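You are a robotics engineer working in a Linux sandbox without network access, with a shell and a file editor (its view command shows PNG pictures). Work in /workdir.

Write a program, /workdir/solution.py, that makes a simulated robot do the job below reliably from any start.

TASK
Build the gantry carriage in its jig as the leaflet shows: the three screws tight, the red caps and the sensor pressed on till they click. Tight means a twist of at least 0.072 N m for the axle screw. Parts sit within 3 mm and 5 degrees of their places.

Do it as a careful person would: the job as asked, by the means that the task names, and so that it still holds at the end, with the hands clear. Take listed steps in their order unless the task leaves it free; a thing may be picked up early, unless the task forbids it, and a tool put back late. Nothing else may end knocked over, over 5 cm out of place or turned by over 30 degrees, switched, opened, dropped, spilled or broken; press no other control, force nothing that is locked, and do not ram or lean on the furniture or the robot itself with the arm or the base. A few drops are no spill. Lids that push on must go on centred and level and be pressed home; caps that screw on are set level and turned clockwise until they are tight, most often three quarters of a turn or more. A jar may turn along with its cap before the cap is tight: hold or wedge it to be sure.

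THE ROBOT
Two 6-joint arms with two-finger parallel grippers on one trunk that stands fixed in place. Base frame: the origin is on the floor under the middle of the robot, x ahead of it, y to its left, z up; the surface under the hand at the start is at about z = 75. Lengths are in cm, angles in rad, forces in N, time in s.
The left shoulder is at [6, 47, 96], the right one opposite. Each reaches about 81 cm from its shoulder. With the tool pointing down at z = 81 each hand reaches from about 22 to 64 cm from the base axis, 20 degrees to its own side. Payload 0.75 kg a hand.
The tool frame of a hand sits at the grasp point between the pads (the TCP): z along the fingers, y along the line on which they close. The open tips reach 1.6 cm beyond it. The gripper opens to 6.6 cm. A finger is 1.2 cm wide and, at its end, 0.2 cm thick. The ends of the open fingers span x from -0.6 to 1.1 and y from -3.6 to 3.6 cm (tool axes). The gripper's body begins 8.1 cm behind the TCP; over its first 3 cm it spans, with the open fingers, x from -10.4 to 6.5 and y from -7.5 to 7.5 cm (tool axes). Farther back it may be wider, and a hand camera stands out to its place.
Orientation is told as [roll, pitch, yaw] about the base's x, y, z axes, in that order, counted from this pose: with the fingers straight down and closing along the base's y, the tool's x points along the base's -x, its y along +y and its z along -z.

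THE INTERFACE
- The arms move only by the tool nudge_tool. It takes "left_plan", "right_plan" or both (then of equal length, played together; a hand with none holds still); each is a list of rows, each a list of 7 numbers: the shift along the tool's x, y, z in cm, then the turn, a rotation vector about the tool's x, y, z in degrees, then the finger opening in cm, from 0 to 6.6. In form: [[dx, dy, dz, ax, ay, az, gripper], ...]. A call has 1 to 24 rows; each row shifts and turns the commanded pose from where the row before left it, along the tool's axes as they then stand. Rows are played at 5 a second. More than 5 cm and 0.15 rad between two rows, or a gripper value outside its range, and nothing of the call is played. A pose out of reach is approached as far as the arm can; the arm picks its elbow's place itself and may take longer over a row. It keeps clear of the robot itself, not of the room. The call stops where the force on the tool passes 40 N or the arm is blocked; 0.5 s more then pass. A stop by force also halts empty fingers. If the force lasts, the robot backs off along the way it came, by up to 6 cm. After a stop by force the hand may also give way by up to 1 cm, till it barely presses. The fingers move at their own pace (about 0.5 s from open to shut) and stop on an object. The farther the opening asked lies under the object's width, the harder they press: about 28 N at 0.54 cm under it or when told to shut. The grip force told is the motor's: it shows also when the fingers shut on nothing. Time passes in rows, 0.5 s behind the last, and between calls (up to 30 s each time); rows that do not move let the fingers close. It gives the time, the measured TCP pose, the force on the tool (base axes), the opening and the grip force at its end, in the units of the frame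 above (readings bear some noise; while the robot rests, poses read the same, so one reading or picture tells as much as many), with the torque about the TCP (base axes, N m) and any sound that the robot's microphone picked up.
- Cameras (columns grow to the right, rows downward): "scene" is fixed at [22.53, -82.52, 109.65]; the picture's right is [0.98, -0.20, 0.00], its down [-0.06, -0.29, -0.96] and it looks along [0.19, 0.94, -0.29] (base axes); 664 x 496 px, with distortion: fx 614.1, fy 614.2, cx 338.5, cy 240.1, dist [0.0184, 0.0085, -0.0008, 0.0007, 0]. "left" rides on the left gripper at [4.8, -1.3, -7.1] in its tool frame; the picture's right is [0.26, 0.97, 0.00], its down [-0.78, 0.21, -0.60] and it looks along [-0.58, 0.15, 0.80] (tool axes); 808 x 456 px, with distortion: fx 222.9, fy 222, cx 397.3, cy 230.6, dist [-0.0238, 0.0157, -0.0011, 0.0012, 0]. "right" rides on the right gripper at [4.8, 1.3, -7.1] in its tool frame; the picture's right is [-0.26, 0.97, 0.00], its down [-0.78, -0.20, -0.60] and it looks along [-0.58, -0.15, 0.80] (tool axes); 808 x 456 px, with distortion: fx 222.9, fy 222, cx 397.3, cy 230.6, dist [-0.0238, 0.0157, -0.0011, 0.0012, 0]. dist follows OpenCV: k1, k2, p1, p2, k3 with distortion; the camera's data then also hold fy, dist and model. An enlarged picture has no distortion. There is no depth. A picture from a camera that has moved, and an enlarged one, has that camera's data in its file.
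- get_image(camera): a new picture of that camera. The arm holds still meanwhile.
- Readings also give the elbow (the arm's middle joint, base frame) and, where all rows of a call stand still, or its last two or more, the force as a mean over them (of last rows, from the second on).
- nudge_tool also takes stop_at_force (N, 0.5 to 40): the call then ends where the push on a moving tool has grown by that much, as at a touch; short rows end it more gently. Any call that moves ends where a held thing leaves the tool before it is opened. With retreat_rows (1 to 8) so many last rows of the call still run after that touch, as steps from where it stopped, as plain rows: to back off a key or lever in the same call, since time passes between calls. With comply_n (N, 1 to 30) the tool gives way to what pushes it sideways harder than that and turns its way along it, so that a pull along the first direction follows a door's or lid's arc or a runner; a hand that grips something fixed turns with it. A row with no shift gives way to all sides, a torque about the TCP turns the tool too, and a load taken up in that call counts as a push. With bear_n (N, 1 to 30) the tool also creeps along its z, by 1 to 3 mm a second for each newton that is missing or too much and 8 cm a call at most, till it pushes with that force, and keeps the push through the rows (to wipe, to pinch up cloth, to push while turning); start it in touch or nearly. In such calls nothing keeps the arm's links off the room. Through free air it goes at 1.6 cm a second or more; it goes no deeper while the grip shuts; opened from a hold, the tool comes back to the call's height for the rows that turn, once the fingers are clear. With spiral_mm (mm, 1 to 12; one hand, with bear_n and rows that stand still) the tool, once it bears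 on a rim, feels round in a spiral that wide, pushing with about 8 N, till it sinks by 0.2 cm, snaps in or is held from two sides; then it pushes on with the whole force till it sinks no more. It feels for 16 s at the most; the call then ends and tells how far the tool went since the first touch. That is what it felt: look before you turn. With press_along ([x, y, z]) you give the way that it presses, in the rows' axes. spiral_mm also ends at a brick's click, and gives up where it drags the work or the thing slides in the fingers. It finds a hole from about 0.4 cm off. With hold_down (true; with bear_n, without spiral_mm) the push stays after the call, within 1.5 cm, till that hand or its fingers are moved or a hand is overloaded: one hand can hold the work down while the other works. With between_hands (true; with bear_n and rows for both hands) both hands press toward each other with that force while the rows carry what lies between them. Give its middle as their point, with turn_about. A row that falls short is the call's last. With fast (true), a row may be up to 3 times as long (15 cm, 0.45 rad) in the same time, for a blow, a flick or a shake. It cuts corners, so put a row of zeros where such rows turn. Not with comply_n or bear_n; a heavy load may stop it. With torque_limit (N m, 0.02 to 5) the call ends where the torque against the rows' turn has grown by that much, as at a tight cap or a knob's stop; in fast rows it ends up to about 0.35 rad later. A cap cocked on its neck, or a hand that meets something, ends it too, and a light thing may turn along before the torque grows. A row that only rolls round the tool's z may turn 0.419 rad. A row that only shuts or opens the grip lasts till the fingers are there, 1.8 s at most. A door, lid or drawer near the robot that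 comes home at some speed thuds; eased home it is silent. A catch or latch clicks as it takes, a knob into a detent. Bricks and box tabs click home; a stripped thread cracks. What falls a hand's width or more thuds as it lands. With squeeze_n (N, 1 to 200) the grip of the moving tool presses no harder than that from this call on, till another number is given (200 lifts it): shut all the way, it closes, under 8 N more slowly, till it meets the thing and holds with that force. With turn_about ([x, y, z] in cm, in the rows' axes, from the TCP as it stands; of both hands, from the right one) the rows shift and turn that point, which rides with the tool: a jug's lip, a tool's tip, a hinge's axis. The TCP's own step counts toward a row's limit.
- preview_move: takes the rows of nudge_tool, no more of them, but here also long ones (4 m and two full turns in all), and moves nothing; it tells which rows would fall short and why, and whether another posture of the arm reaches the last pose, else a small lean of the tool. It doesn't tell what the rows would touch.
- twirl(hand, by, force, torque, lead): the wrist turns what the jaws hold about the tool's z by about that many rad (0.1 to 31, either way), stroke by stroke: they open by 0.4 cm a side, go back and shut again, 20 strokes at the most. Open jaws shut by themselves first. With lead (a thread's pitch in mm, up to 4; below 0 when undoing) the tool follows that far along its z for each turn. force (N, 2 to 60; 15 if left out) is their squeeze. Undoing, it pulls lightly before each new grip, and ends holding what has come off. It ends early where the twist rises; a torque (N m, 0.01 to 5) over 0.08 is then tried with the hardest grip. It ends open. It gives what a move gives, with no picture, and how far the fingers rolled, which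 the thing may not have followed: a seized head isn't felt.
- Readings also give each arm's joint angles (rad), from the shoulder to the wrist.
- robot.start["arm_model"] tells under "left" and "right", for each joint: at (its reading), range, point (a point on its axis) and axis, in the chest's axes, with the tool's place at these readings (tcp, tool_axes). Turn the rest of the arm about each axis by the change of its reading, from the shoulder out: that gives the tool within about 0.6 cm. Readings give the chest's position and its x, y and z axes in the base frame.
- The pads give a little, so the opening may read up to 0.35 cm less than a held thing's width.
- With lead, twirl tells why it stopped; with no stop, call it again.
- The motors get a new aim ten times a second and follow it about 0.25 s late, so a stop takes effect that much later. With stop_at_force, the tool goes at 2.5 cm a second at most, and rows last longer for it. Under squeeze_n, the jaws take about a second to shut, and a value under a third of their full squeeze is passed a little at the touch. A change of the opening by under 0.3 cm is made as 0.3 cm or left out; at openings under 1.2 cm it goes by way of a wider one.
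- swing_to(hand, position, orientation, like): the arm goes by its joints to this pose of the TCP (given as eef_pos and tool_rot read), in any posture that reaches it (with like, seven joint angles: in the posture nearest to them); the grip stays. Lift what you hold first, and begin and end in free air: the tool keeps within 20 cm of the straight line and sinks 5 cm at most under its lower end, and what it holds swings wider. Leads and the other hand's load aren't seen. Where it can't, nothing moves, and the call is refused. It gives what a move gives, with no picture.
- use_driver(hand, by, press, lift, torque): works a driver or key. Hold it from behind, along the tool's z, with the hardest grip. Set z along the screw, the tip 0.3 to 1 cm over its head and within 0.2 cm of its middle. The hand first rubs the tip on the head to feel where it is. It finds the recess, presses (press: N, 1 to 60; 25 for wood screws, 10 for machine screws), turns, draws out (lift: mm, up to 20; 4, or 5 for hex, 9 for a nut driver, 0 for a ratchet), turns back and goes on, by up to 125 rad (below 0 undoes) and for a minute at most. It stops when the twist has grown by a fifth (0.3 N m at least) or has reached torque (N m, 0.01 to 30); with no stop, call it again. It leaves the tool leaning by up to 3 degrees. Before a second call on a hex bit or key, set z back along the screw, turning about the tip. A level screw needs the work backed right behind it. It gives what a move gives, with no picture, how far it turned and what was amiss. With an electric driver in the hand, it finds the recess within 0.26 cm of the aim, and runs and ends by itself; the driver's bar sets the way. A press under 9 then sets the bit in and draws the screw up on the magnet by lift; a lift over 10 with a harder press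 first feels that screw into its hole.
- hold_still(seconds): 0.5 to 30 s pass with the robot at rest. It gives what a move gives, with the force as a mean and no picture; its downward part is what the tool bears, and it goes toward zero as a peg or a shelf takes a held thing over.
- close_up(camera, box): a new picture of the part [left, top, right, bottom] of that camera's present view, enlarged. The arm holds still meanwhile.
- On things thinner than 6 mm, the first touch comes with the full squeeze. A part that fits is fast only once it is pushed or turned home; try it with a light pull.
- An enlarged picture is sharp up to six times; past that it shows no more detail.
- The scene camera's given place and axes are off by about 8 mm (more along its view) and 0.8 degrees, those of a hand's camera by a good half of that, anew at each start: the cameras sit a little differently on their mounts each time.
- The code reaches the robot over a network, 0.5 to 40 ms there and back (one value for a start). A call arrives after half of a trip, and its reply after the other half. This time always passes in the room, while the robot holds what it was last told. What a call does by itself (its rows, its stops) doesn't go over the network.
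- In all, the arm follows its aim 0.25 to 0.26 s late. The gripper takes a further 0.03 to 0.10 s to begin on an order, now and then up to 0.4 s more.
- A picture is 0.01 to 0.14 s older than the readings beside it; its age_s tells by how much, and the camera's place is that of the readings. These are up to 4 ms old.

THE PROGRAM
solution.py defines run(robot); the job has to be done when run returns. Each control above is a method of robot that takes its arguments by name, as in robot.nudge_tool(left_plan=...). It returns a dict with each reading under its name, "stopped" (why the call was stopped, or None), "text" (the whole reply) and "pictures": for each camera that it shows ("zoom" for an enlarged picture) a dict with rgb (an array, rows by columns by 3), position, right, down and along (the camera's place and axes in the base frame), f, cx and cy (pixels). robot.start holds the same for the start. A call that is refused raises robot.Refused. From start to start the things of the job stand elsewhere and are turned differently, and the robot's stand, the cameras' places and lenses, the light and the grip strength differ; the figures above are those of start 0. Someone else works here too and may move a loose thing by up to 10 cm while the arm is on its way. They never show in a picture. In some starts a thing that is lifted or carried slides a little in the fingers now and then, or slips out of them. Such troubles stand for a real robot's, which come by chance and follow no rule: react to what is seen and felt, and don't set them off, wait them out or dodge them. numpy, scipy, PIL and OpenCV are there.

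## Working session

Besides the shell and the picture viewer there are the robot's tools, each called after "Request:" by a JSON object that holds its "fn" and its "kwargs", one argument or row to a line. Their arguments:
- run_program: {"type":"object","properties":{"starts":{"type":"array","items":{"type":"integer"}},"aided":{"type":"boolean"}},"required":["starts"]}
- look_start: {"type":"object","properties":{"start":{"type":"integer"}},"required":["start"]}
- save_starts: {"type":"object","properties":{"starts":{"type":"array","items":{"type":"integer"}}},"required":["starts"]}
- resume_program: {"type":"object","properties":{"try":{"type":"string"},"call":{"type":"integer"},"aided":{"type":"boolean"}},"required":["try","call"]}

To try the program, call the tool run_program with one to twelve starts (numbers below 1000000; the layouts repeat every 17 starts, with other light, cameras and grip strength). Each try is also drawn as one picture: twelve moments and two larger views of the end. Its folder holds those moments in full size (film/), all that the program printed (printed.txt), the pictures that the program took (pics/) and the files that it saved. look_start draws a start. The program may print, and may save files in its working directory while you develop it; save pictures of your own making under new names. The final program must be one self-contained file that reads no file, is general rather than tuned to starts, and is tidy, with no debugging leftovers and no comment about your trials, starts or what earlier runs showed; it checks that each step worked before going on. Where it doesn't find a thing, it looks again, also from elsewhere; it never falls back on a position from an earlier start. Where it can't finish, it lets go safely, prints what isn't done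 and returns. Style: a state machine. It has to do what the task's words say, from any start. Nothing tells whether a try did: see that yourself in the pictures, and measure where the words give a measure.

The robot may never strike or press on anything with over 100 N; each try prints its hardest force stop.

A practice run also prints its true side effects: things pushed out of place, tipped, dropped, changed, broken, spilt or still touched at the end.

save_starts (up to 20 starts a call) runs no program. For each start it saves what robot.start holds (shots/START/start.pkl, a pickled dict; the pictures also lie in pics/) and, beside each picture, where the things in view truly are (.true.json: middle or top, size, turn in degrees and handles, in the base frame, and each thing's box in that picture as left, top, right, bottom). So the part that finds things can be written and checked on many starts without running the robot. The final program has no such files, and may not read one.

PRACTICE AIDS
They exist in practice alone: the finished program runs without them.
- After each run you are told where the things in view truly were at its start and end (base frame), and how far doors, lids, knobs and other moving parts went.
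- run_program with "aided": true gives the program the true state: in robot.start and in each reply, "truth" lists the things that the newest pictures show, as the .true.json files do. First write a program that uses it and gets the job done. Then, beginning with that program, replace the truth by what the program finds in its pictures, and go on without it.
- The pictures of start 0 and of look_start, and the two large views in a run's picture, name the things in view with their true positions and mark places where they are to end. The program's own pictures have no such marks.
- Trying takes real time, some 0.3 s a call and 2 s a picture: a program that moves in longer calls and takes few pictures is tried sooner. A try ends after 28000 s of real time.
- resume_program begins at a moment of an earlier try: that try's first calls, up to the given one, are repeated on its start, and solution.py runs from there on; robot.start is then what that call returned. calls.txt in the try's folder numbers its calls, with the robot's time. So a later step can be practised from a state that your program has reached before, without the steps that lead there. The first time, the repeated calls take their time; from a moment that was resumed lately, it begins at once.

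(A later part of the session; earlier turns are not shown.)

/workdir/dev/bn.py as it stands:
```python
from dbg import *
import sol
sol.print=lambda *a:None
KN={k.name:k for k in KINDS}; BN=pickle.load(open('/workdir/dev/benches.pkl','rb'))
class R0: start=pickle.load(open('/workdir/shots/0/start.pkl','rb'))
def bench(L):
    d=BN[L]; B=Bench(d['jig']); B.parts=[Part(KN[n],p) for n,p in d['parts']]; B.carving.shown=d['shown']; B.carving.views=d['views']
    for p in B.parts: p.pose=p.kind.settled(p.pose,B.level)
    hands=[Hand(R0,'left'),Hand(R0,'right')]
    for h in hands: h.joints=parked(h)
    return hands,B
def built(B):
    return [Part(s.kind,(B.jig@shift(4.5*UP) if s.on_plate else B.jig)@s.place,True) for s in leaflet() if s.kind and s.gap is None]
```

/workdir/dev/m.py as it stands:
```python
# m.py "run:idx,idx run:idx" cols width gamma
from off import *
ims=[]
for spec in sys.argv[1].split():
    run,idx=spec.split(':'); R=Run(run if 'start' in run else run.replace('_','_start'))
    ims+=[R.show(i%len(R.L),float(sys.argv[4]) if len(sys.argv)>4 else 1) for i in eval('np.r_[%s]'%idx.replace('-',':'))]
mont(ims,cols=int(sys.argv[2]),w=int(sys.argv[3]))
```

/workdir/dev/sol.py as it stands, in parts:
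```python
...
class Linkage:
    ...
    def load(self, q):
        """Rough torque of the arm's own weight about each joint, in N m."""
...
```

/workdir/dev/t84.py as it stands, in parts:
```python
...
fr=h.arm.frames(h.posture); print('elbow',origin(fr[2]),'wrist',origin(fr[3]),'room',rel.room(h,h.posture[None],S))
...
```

```bash
cd /workdir; for d in runs/*_start{3,20,105,122,139,156,173}; do [ -f $d/log.txt ] && { echo == $d; grep -n "move right guide wheel\|move left guide wheel\|dragged\|guide wheel.*:" $d/log.txt | cut -c1-170 | head -12; }; done 2>/dev/null | tail -60; ls runs/064_start190/ runs/064_start190/film | head -40; cat dev/hm.py dev/t83.py dev/t84.py
```

```text
== runs/027_start3
== runs/044_start3
== runs/049_start105
== runs/050_start122
== runs/053_start139
120:    move right guide wheel DRAG rough 22.3 [61.29 -6.99 74.99] [57.05 -2.75 74.99] tilts [45, 45]
127:    move right guide wheel DRAG rough 22.5 [61.29 -6.99 74.99] [57.05 -2.75 74.99] tilts [54, 54]
134:    move right guide wheel DRAG rough 23.7 [61.29 -6.99 74.99] [57.05 -2.75 74.99] tilts [45, 45]
183:    move right guide wheel DRAG rough 21.9 [61.19 -7.09 74.99] [56.94 -2.85 74.99] tilts [45, 45]
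197:    dragged [-2.88  7.52  5.5 ] [ -8.5 -12.4   5.8]
214:    move right guide wheel DRAG rough 20.4 [60.74 -6.66 74.99] [57.2  -3.13 74.99] tilts [45, 45]
233:    dragged [-3.5   9.5  11.48] [-10.5 -17.    6.4]
387:    move left guide wheel FIT  1.0 [60.04 34.62 74.99] [47.96 10.19 77.39] tilts [15, 15]
421:    move left guide wheel FIT  3.0 [60.2  10.31 74.99] [48.01  1.79 77.39] tilts [30, 30]
594:    move right guide wheel DRAG rough 18.0 [60.31 -5.71 74.99] [56.77 -2.18 74.99] tilts [45, 45]
609:    dragged [-10.8   18.07   8.86] [ -5.1 -12.6   7.1]
623:    move right guide wheel DRAG rough 17.1 [60.43 -4.81 74.99] [56.73 -3.28 74.99] tilts [45, 45]
== runs/060_start156
== runs/061_start173
116:    move right guide wheel DRAG rough 22.4 [61.36 -7.2  75.02] [57.12 -2.96 75.02] tilts [45, 45]
168:    move right guide wheel DRAG rough 22.8 [61.32 -7.18 75.02] [57.78 -3.65 75.02] tilts [45, 45]
181:    dragged [-4.66 12.54  6.35] [ -6.5 -12.3   6.4]
197:    move right guide wheel DRAG rough 20.7 [61.17 -7.03 75.02] [57.64 -3.5  75.02] tilts [45, 45]
211:    dragged [-7.81  9.71  0.35] [ -6.9 -12.2   8.9]
225:    move right guide wheel RELAY rough 9.9 [58.37 -4.76 75.02] [ 35.6  -36.    75.02] tilts [45, 45]
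428:    move left guide wheel FIT  1.0 [60.06 34.47 75.02] [48.   10.11 77.42] tilts [15, 15]
465:    move right guide wheel FIT  2.0 [ 35.45 -36.06  75.02] [48.07  1.71 77.42] tilts [25, 25]
499:    move left guide wheel FIT  2.5 [60.38 10.28 75.02] [40.83  5.85 77.42] tilts [30, 30]
runs/064_start190/:
calls.txt
data.pkl
film
film.png
fr.pkl
img
log.txt
marks.pkl
pics
printed.txt
solution.py
wall.pkl

runs/064_start190/film:
00_0s.png
01_47s.png
02_80s.png
03_134s.png
04_226s.png
05_340s.png
06_525s.png
07_682s.png
08_846s.png
09_1047s.png
10_1224s.png
11_1493s.png
# hm.py RUN CALL : height map with parts
from bn import *
from builtins import print
def hmap(B,marks=()):
    rel=Relief(B); H=np.zeros(rel.distances.shape[1:])
    for k,h in enumerate(rel.heights): H[rel.distances[k]<=0]=h
    im=cv2.applyColorMap(np.clip(np.sqrt(H)*52,0,255).astype('u1'),cv2.COLORMAP_TURBO)[::-1,::-1]
    im=cv2.resize(np.ascontiguousarray(im[30:290]),None,fx=3,fy=3,interpolation=0)
    for p in marks:
        c=(p[:2]-rel.CORNER)/rel.CELL; cv2.circle(im,(int(3*(H.shape[1]-c[1])),int(3*(H.shape[0]-c[0]-30))),2,(255,255,255),-1)
    return im
def nearest(run,call):
    M=pickle.load(open(f'/workdir/runs/{run}/marks.pkl','rb')); return max(k for k in M if k<=call)
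if __name__=='__main__':
    A=load(sys.argv[1],nearest(sys.argv[1],int(sys.argv[2]))); B=A.bench
    print([(p.kind.name,p.middle.round(1).tolist(),round(p.credit,2)) for p in B.loose()])
    cv2.imwrite('/workdir/v/a.png',hmap(B))
from hm import *
from builtins import print
import sol,sys
sol.print=print
for spec in sys.argv[1:]:
    run,call=spec.split(':'); run=run.replace('_','_start'); A=load(run,nearest(run,int(call))); t=time.time()
    print(run,A.state.name); s=A.clear() if A.step.begins is State.CLEAR else A.plan(); print(s,'%.0fs'%(time.time()-t))
    if A.move: T=A.move.source@A.move.grasp.pose; print('   roll %.2f'%T[2,1],np.degrees(A.move.hand.arm.solve(T)).round(),A.move.grasp.width)
# t84.py RUN CALL(mark before) TIME : what is nearest to the hand at that time
from hm import *
from builtins import print
import sys
run=sys.argv[1].replace('_','_start'); A=load(run,nearest(run,int(sys.argv[2]))); T=float(sys.argv[3])
FR=pickle.load(open(f'/workdir/runs/{run}/fr.pkl','rb')); f=[f for f in FR if f['time']<=T][-1]; h=next(h for h in A.hands if h.name==f['hand'])
h.joints=f['after']; print(f['time'],f['force'],np.degrees(h.posture).round(),origin(h.pose)); print(h.pose[:3,:3])
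rel=Relief(A.bench,A.part); op=float(sys.argv[4]); S=gripper_cloud(h,op); P=apply(h.pose,S[:,:3])
H=np.zeros(rel.distances.shape[1:])
for k,hh in enumerate(rel.heights): H[rel.distances[k]<=0]=hh
ij=np.argwhere(H>0); W=np.c_[ij*rel.CELL+rel.CORNER+rel.CELL/2,H[H>0]+rel.level]
out=[]
for s,p in zip(S,P):
    d=np.hypot(norm(W[:,:2]-p[:2],axis=1),np.maximum(p[2]-W[:,2],0)); k=d.argmin(); out.append((d[k]-(s[3] if s[3]>2 else 0),s[:3],p,W[k]))
for o in sorted(out,key=lambda o:o[0])[:8]: print('%.2f'%o[0],*o[1:])
print('lowest',P[P[:,2].argsort()[:1]],S[np.argmin(np.where(S[:,2]<-5,P[:,2],1e9)),:3],P[np.argmin(np.where(S[:,2]<-5,P[:,2],1e9))])
fr=h.arm.frames(h.posture); print('elbow',origin(fr[2]),'wrist',origin(fr[3]),'room',rel.room(h,h.posture[None],S))
cv2.imwrite('/workdir/v/a.png',hmap(A.bench,list(P)+[origin(fr[2])*k+origin(fr[3])*(1-k) for k in np.linspace(0,1,12)]))
```

```bash
cd /workdir/dev; python3 t84.py 064_190 149 195 0; cp /workdir/v/a.png /workdir/v/b.png; grep -n "pic #" ../runs/064_start190/log.txt | sed -n 55,75p | tr '\n' ' '; sed -n '/^APPROACH call 138/,/^NEXT_STEP call 181/p' ../runs/064_start190/log.txt | cut -c1-160 | head -50
```

```text
193.9 [-6.2 -5.4 -2.4] [43. 12. 86.  1. 62. -3.] [ 41.32 -13.62 101.12]
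[[-0.66 -0.71  0.24]
 [-0.67  0.7   0.24]
 [-0.34  0.   -0.94]]
12.56 [-0.54 -0.7   0.45] [ 42.28 -13.64 100.88] [ 54.38 -13.62  97.49]
12.57 [-0.76 -0.96 -0.15] [ 42.47 -13.83 101.52] [ 54.38 -13.88  97.49]
12.58 [-0.36 -0.47  0.95] [ 42.13 -13.48 100.35] [ 54.38 -13.38  97.49]
12.61 [-0.22 -0.29  1.35] [ 42.   -13.35  99.93] [ 54.38 -13.38  97.49]
12.62 [-1.01 -1.28 -0.85] [ 42.69 -14.05 102.27] [ 54.38 -14.12  97.49]
12.65 [-0.11 -0.16  1.65] [ 41.91 -13.25  99.61] [ 54.38 -13.38  97.49]
12.74 [-1.3  -1.64 -1.65] [ 42.94 -14.3  103.12] [ 54.38 -14.38  97.49]
12.76 [-0.11  0.    1.65] [ 41.79 -13.14  99.61] [ 54.38 -13.12  97.49]
lowest [[ 41.26 -13.91  99.27]] [ 5.76  0.4  -6.25] [ 35.72 -18.71 105.02]
elbow [ 14.81 -38.77 124.12] wrist [ 36.51 -18.5  119.88] room [40.78]
84:      pic #54 85:      pic #55 103:      pic #56 104:      pic #57 107:      pic #58 108:      pic #59 111:      pic #60 112:      pic #61 113:      pic #62 114:      pic #63 118:      pic #64 124:      pic #65 125:      pic #66 126:      pic #67 128:      pic #68 129:      pic #69 130:      pic #70 131:      pic #71 132:      pic #72 133:      pic #73 134:      pic #74 APPROACH call 138 t 150.9 w 189 
      way [[29.0, -45.0, 103.0], [44.0, -6.0, 86.0], [60.0, -6.0, 81.0]] 3.5
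      pic #54
      pic #55
    located 0.84 [-0.04 -1.24 -0.88]
      step [ 2.71 -3.29  1.43] [-0.46  0.05 -0.44] None [-3.8 -2.   3.4]
      step [ 1.52 -3.4   0.49] [-0.77  0.44 -0.19] None [ 2.6  4.5 -3.7]
      step [ 1.51 -3.27  0.48] [-0.53  0.48 -0.33] None [ 1.7  5.5 -3.6]
      step [ 2.31 -2.73 -0.21] [ 0.13  0.45 -0.31] None [-5.8 -3.5 -0.5]
      step [ 1.91 -3.21 -0.22] [-0.03  0.41 -0.53] None [-0.9  0.8 -1.5]
      step [ 2.13 -2.97  0.1 ] [ 0.22  0.32 -0.54] None [-2.3 -0.2 -1.5]
DRAG call 149 t 172.8 w 207 
      step [ 1.36 -3.33 -1.1 ] [-0.03  0.21 -0.72] None [-8.1 -6.2  5.1]
      step [ 1.31 -3.04 -0.57] [-0.05 -0.01 -0.61] None [-3.9 -0.4 -2.2]
      step [ 1.56 -2.91 -0.73] [-0.01 -0.26 -0.34] None [-3.5 -3.3 -1.2]
      step [ 2.65 -3.31  0.58] [-0.45 -0.09 -0.74] 5 [2.2 5.2 2.1]
      step [ 2.69 -3.44 -1.23] [-0.24  0.19 -0.75] 5 [-10.4  -5.6  12.4]
      step [ 2.03 -3.62 -2.52] [-0.24  0.39 -0.67] 5 [-11.7  -6.4  13.9]
    felt 0.04 [ 2.03 -3.62 -0.41]
    dragged [-8.61 14.98  7.74] [ -8.3 -13.    5.1]
      way [[48.0, -15.0, 89.0], [29.0, -45.0, 103.0], [29.0, -45.0, 103.0]] 3.5
      pic #56
      pic #57
    identify round spacer 0.24 0.00 [61.21 -6.86 75.59] yellow
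    identify guide wheel 0.94 0.49 [61.35 -7.31 75.64] yellow
      pic #58
      pic #59
    identify round spacer 0.33 0.28 [60.73 -6.49 75.59] yellow
    identify axle screw 0.40 0.33 [60.96 -6.24 75.48] yellow
      pic #60
      pic #61
      pic #62
      pic #63
    identify round spacer 0.26 0.09 [61.99 -7.81 75.59] grey
    identify guide wheel 0.92 0.55 [61.19 -7.63 75.64] yellow
    identify axle screw 0.70 0.42 [62.08 -6.17 75.48] grey
      pic #64
NEXT_STEP call 181 t 214.3 w 250 
```

View /workdir/runs/064_start190/film/00_0s.png

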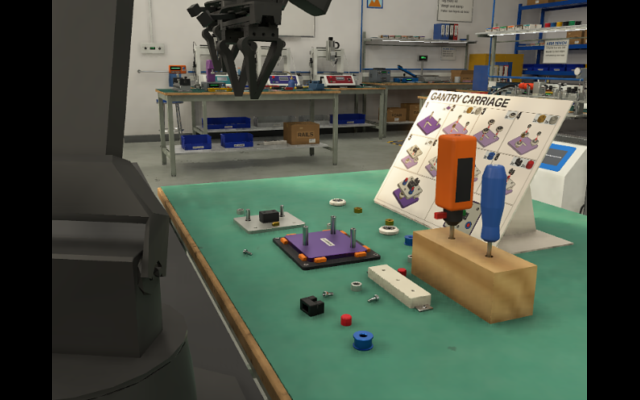

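View /workdir/v/b.png

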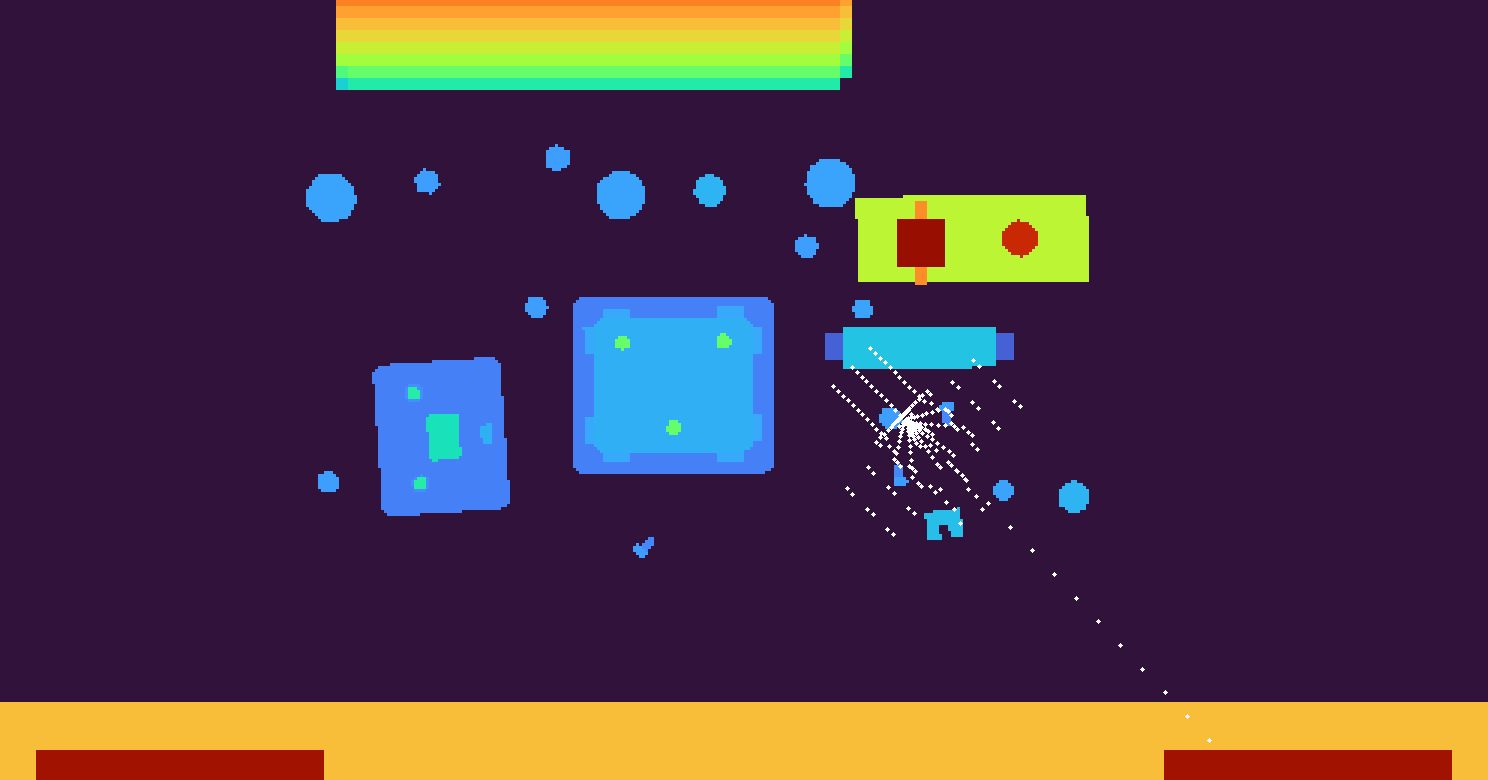

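```bash
cd /workdir/dev; python3 t84.py 064_190 149 173 0; cp /workdir/v/a.png /workdir/v/b.png; python3 t84.py 064_190 149 184 0; python3 - <<'E'
import pickle,numpy as np
np.set_printoptions(precision=1,suppress=True,linewidth=200)
FR=pickle.load(open('/workdir/runs/064_start190/fr.pkl','rb'))
for f in FR:
    if 155<f['time']<190: print(f['time'],np.degrees(f['after']),np.degrees(f['want']-f['after']),np.degrees(f['aim']-f['after']),f['force'],f['push'])
E
python3 m.py "064_190:54,55" 2 760
```

```text
172.8 [-2.3 -0.2 -1.5] [ 47.  61.  59. -68.  39.  70.] [59.57 -6.07 79.15]
[[-0.53 -0.25  0.81]
 [-0.42  0.91  0.01]
 [-0.74 -0.33 -0.58]]
0.04 [ 2.37 -3.   -5.85] [54.34 -9.85 81.83] [54.38 -9.88 82.09]
0.09 [-0.05 -7.5  -8.1 ] [ 54.93 -12.95  86.44] [ 54.88 -12.88  97.49]
0.11 [ 2.13 -2.98 -4.65] [55.43 -9.72 81.29] [55.38 -9.62 82.09]
0.36 [ 2.5 -7.5 -8.1] [ 53.59 -14.02  84.55] [ 53.62 -14.38  88.09]
0.44 [ 2.37 -3.   -7.05] [53.37 -9.87 82.53] [53.38 -9.88 82.09]
0.46 [ 1.91 -2.48 -3.55] [56.32 -9.17 80.65] [56.38 -9.62 82.09]
0.89 [  2.5  -7.5 -10. ] [ 52.05 -14.04  85.66] [ 52.88 -14.38  88.09]
0.96 [ 1.71 -2.04 -2.55] [57.12 -8.67 80.06] [57.12 -9.62 82.09]
lowest [[60.41 -6.27 77.49]] [ 6.64  2.9  -8.26] [48.64 -6.32 78.1 ]
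elbow [ 25.67 -25.58 105.49] wrist [43.37 -6.3  90.83] room [-0.95]
183.1 [10.2 12.3 -6.8] [ 50.  66.  45. -60.  48.  62.] [59.34 -3.62 80.23]
[[-0.56 -0.21  0.8 ]
 [-0.4   0.92 -0.04]
 [-0.73 -0.34 -0.59]]
1.80 [ 2.5  7.5 -8.1] [49.89  2.58 80.66] [48.62  1.88 79.59]
2.20 [ 2.5 -7.5 -8.1] [ 52.98 -11.18  85.76] [ 54.38 -12.88  97.49]
2.26 [  2.5   7.5 -10. ] [48.36  2.66 81.79] [48.38  2.12 79.59]
2.63 [ 2.13 -2.98 -4.65] [55.03 -7.02 82.44] [55.12 -9.62 82.09]
2.69 [ 2.37 -3.   -5.85] [53.93 -7.09 82.99] [53.88 -9.62 82.09]
2.70 [-0.05 -7.5  -8.1 ] [ 54.4  -10.17  87.62] [ 54.38 -12.88  97.49]
2.94 [ 2.5  5.  -8.1] [50.4   0.29 81.51] [48.62  1.62 79.59]
2.99 [ 2.5 -5.  -8.1] [52.46 -8.89 84.91] [53.12 -9.62 82.09]
lowest [[60.15 -3.89 78.56]] [ 5.2   2.52 -6.25] [50.89 -3.12 79.29]
elbow [ 25.23 -24.23 102.9 ] wrist [43.28 -2.85 92.07] room [1.6]
167.2 [ 47.8  59.   58.2 -66.4  40.7  70.3] [-0.4 -0.1 -0.1 -0.3  0.3 -0.1] [-0.4 -0.5 -1.3 -0.2  0.1 -0.2] [-8.6 -7.4  3.8] None
169.2 [ 47.6  60.8  58.3 -68.9  39.8  73.3] [-0.3 -0.1 -0.   0.1  0.2 -0.5] [-0.6 -0.7 -0.7 -0.2  0.1 -0.1] [-3.8 -2.   3.4] None
169.9 [ 47.6  60.9  58.2 -69.5  39.8  74.1] [-0.2 -0.1  0.2 -0.1  0.2 -0.5] [-0.6 -1.6 -0.5 -0.3  0.6 -0.4] [ 2.6  4.5 -3.7] None
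170.6 [ 47.6  60.9  58.2 -69.5  39.8  73.9] [-0.2 -0.  -0.  -0.   0.4 -0.3] [-0.7 -1.5 -0.7 -0.3  0.9 -0.8] [ 1.7  5.5 -3.6] None
171.3 [ 47.7  60.9  58.1 -69.3  40.4  73.2] [-0.3  0.   0.1 -0.4 -0.1  0.5] [-0.9 -1.5 -0.6 -0.6  0.5 -0.1] [-5.8 -3.5 -0.5] None
172.1 [ 47.7  60.8  58.2 -69.3  40.   73.1] [-0.3  0.  -0.   0.1  0.2  0. ] [-0.9 -1.5 -0.7 -0.   0.3 -0.4] [-0.9  0.8 -1.5] None
172.8 [ 47.7  60.9  58.1 -69.1  40.2  72.7] [-0.3 -0.1  0.1 -0.1 -0.1  0.4] [-1.  -1.6 -0.6 -0.2  0.5 -0. ] [-2.3 -0.2 -1.5] None
173.5 [ 47.6  61.9  57.6 -69.6  39.6  73.5] [-0.3 -0.1  0.4 -0.3 -0.2  0.7] [-1.  -0.7 -0.2 -0.7  0.   0.8] [-8.1 -6.2  5.1] None
174.2 [ 47.5  61.9  57.5 -69.1  39.7  73.1] [-0.3 -0.1  0.2  0.1  0.1  0.2] [-1.1 -1.6 -0.5 -0.1  0.6 -0.1] [-3.9 -0.4 -2.2] None
175.0 [ 47.5  62.   57.1 -68.4  40.   72.5] [-0.3 -0.1  0.3 -0.4 -0.1  0.5] [-1.1 -1.6 -0.4 -0.6  0.4  0.3] [-3.5 -3.3 -1.2] None
175.8 [ 47.5  61.9  58.1 -69.7  39.1  74.2] [-0.3  0.1 -0.2  0.1  0.3 -0.3] [-1.2 -0.6  0.1  0.2  0.3  0. ] [2.2 5.2 2.1] 5
176.5 [ 47.6  62.2  58.  -70.3  39.3  74.6] [-0.4  0.1  0.1 -0.4 -0.2  0.4] [-1.3  0.4 -0.2 -0.3 -0.2  0.7] [-10.4  -5.6  12.4] 5
177.2 [ 47.6  62.4  57.7 -70.5  39.4  74.8] [-0.4  0.1  0.2 -0.2 -0.3  0.3] [-1.3  0.4 -0.  -0.1 -0.3  0.6] [-11.7  -6.4  13.9] 5
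181.8 [ 50.7  69.4  44.2 -62.7  47.   67.6] [ 1.3 -0.8  0.1  0.2 -0.4 -0.5] [ 0.7 -0.8 -0.9  0.3  0.1 -0.6] [ -8.3 -13.    5.1] 3
183.1 [ 50.1  65.9  44.9 -60.5  48.7  64.5] [ 0.6 -0.4  1.1 -0.5 -0.7  0.7] [-0.1 -3.   1.  -0.8 -0.2  0.5] [10.2 12.3 -6.8] 0
189.9 [  4.6 -23.8 119.2  -1.3  85.1   8.3] [ 0.6  0.  -0.2  0.3  0.2 -0.4] [-0.3 -0.8 -0.3  0.1  0.7 -0.6] [5.6 2.2 2.2] None
```

View /workdir/v/b.png

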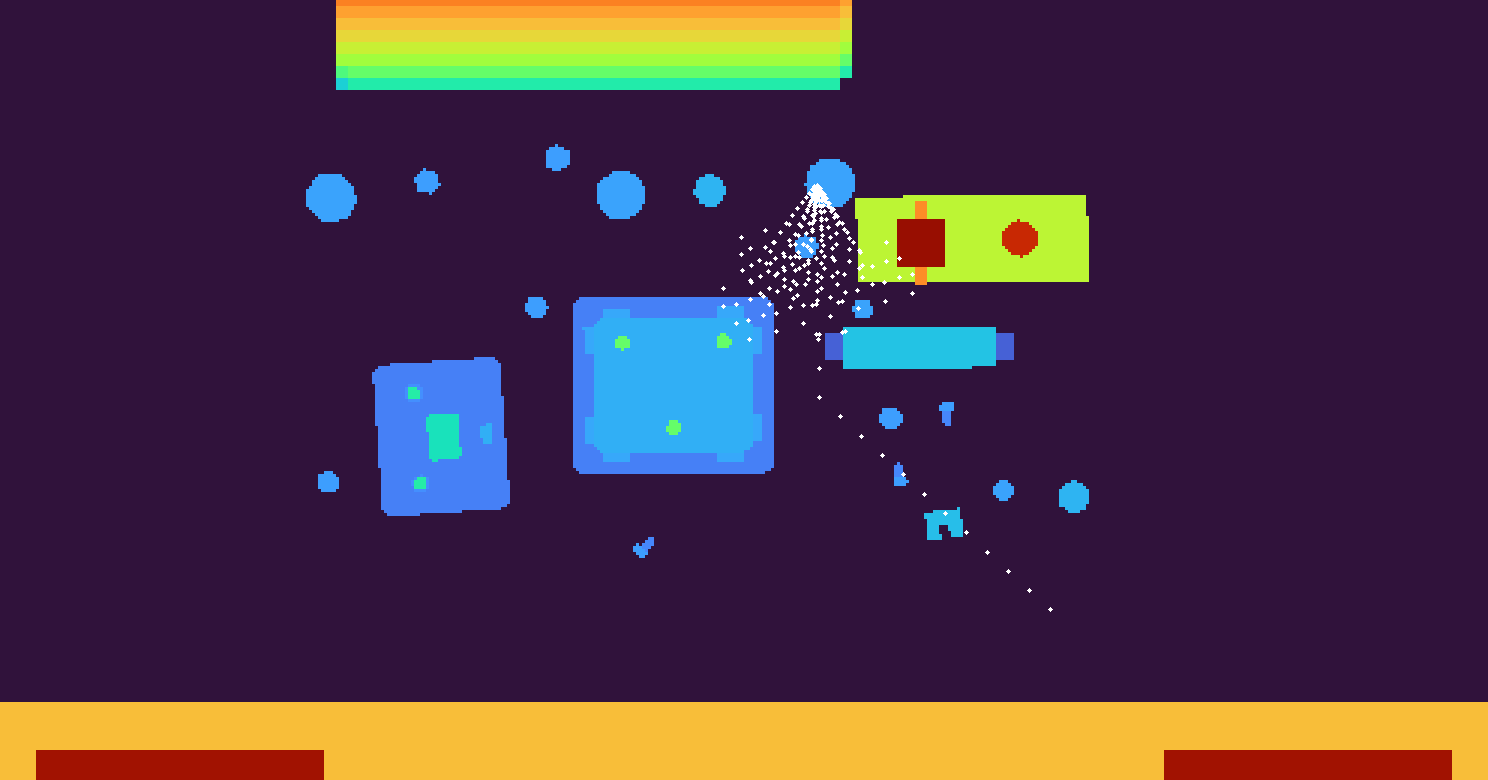

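View /workdir/v/a.png

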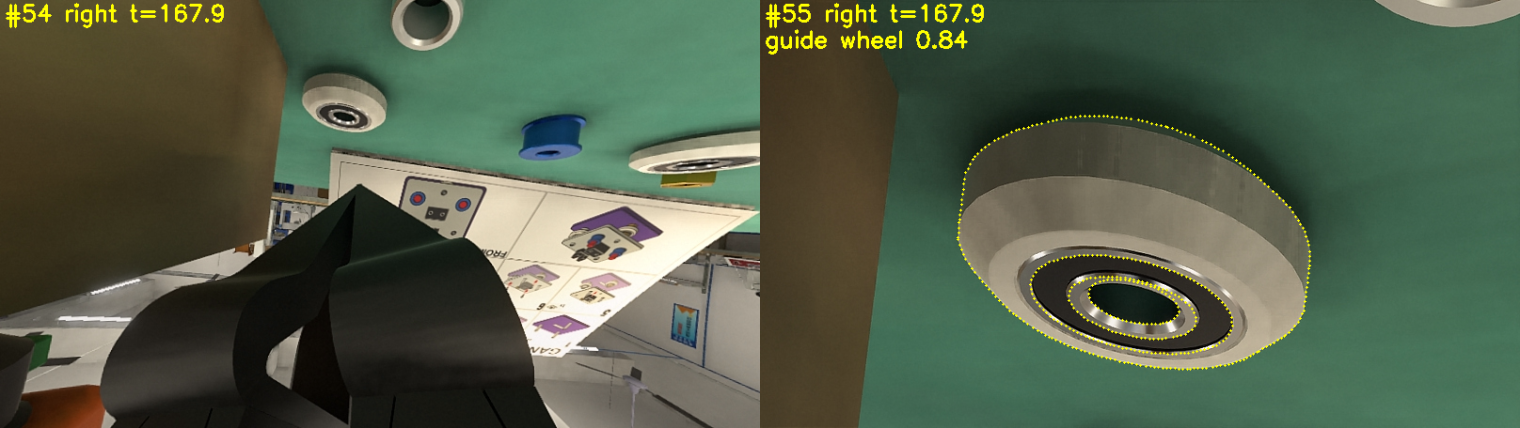

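```bash
cd /workdir; grep -H " DRAG rough" runs/05[0-9]*/log.txt runs/06*/log.txt | sed 's/runs\///; s/\/log.txt: *move//' | cut -c1-130; grep -n "def driving_attitude" -A14 dev/src/70_plan.py | head -5; grep -h "attitude" runs/064_start19*/log.txt | head -9
```

```text
053_start139 right guide wheel DRAG rough 22.3 [61.29 -6.99 74.99] [57.05 -2.75 74.99] tilts [45, 45]
053_start139 right guide wheel DRAG rough 22.5 [61.29 -6.99 74.99] [57.05 -2.75 74.99] tilts [54, 54]
053_start139 right guide wheel DRAG rough 23.7 [61.29 -6.99 74.99] [57.05 -2.75 74.99] tilts [45, 45]
053_start139 right guide wheel DRAG rough 21.9 [61.19 -7.09 74.99] [56.94 -2.85 74.99] tilts [45, 45]
053_start139 right guide wheel DRAG rough 20.4 [60.74 -6.66 74.99] [57.2  -3.13 74.99] tilts [45, 45]
053_start139 right guide wheel DRAG rough 18.0 [60.31 -5.71 74.99] [56.77 -2.18 74.99] tilts [45, 45]
053_start139 right guide wheel DRAG rough 17.1 [60.43 -4.81 74.99] [56.73 -3.28 74.99] tilts [45, 45]
053_start152 right axle screw DRAG rough 37.0 [62.36 -3.57 75.24] [58.82 -0.03 75.24] tilts [51, 51]
053_start152 right axle screw DRAG rough 50.1 [62.13 -4.27 75.24] [63.98 -5.04 75.24] tilts [48, 48]
053_start152 right axle screw DRAG rough 52.2 [62.47 -5.09 75.24] [63.4  -5.47 75.24] tilts [54, 54]
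053_start152 right axle screw DRAG rough 52.0 [62.38 -5.11 75.24] [63.3  -5.49 75.24] tilts [51, 51]
053_start152 right axle screw DRAG rough 52.3 [63.9  -4.93 76.06] [64.6  -5.64 76.06] tilts [51, 51]
053_start152 right axle screw DRAG rough 53.4 [62.38 -5.25 75.24] [63.3  -5.63 75.24] tilts [48, 48]
053_start152 right axle screw DRAG rough 52.8 [62.49 -5.07 75.24] [63.41 -5.45 75.24] tilts [45, 45]
053_start152 right axle screw DRAG rough 52.8 [62.74 -4.77 75.24] [63.74 -4.77 75.24] tilts [51, 51]
053_start152 right axle screw DRAG rough 52.8 [62.7  -4.71 75.24] [63.7  -4.71 75.24] tilts [51, 51]
053_start152 right axle screw DRAG rough 52.3 [64.13 -4.55 76.06] [65.06 -4.93 76.06] tilts [45, 45]
053_start152 right axle screw DRAG rough 52.9 [64.25 -4.43 76.06] [65.25 -4.43 76.06] tilts [48, 48]
053_start152 right axle screw DRAG rough 52.9 [62.8  -4.76 75.24] [63.8  -4.76 75.24] tilts [51, 51]
053_start152 right axle screw DRAG rough 52.9 [62.69 -4.77 75.24] [63.69 -4.77 75.24] tilts [48, 48]
061_start173 right guide wheel DRAG rough 22.4 [61.36 -7.2  75.02] [57.12 -2.96 75.02] tilts [45, 45]
061_start173 right guide wheel DRAG rough 22.8 [61.32 -7.18 75.02] [57.78 -3.65 75.02] tilts [45, 45]
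061_start173 right guide wheel DRAG rough 20.7 [61.17 -7.03 75.02] [57.64 -3.5  75.02] tilts [45, 45]
063_start196 right axle screw DRAG rough 20.7 [60.27 -8.8  75.31] [ 58.74 -12.49  75.31] tilts [36, 36]
063_start196 right axle screw DRAG rough 19.7 [60.11 -8.73 75.31] [ 58.19 -13.35  75.31] tilts [54, 54]
064_start190 right guide wheel DRAG rough 41.4 [61.21 -7.08 75.09] [59.3  -2.46 75.09] tilts [54, 54]
064_start190 right guide wheel DRAG rough 45.7 [61.3  -7.48 75.09] [58.53 -6.34 75.09] tilts [54, 54]
064_start190 right guide wheel DRAG rough 31.3 [61.3  -7.48 75.09] [59.77 -3.79 75.09] tilts [51, 51]
064_start190 right guide wheel DRAG rough 33.8 [61.3  -7.48 75.09] [59.77 -3.79 75.09] tilts [51, 51]
064_start190 right guide wheel DRAG rough 34.5 [ 69.69 -13.06  75.09] [ 71.99 -18.6   75.09] tilts [54, 54]
064_start190 right guide wheel DRAG rough 28.2 [ 70.03 -14.24  75.09] [ 72.33 -19.78  75.09] tilts [54, 54]
186:def driving_attitude(hand, relief, head):
187-    """The heading of the upright driver over a screw's head with which the hand is most at ease."""
188-    attitudes = turn(2, heading(head - hand.arm.shoulder) + deg(np.arange(-60, -9, 5)))
189-    postures = np.array([hand.arm.solve(moved_to(attitudes, head + height * UP) @ DRIVER.grasps[0].pose) for height in (-1, 3)])
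190-    costs = hand.arm.strain(postures).max(0)
    attitude -40 1.8601766981869343 [  67.54   57.37   54.17 -105.01   56.73  -63.95]
    attitude -55 1.2248543317863052 [ 67.42  54.13  60.73 -97.22  74.82 -64.18]
    attitude -55 1.2029282781556634 [ 75.2   51.94  65.15 -97.64  75.43 -61.93]
    attitude -25 2.6278451618314094 [  65.5    57.76   53.68 -118.41   39.53  -54.95]
    attitude -45 1.5148574904493401 [  68.15   54.61   60.06 -103.22   63.53  -62.21]
    attitude -45 1.4944477759550707 [  75.35   53.42   62.47 -103.72   63.95  -60.92]
    attitude -55 1.1997076221127811 [ 73.18  52.81  63.49 -97.5   75.2  -62.73]
    attitude -60 1.0745561514893636 [ 71.22  44.54  80.23 -94.95  82.92 -54.93]
    attitude -60 1.0701988406967633 [ 79.97  43.27  82.81 -94.89  83.32 -53.64]
```

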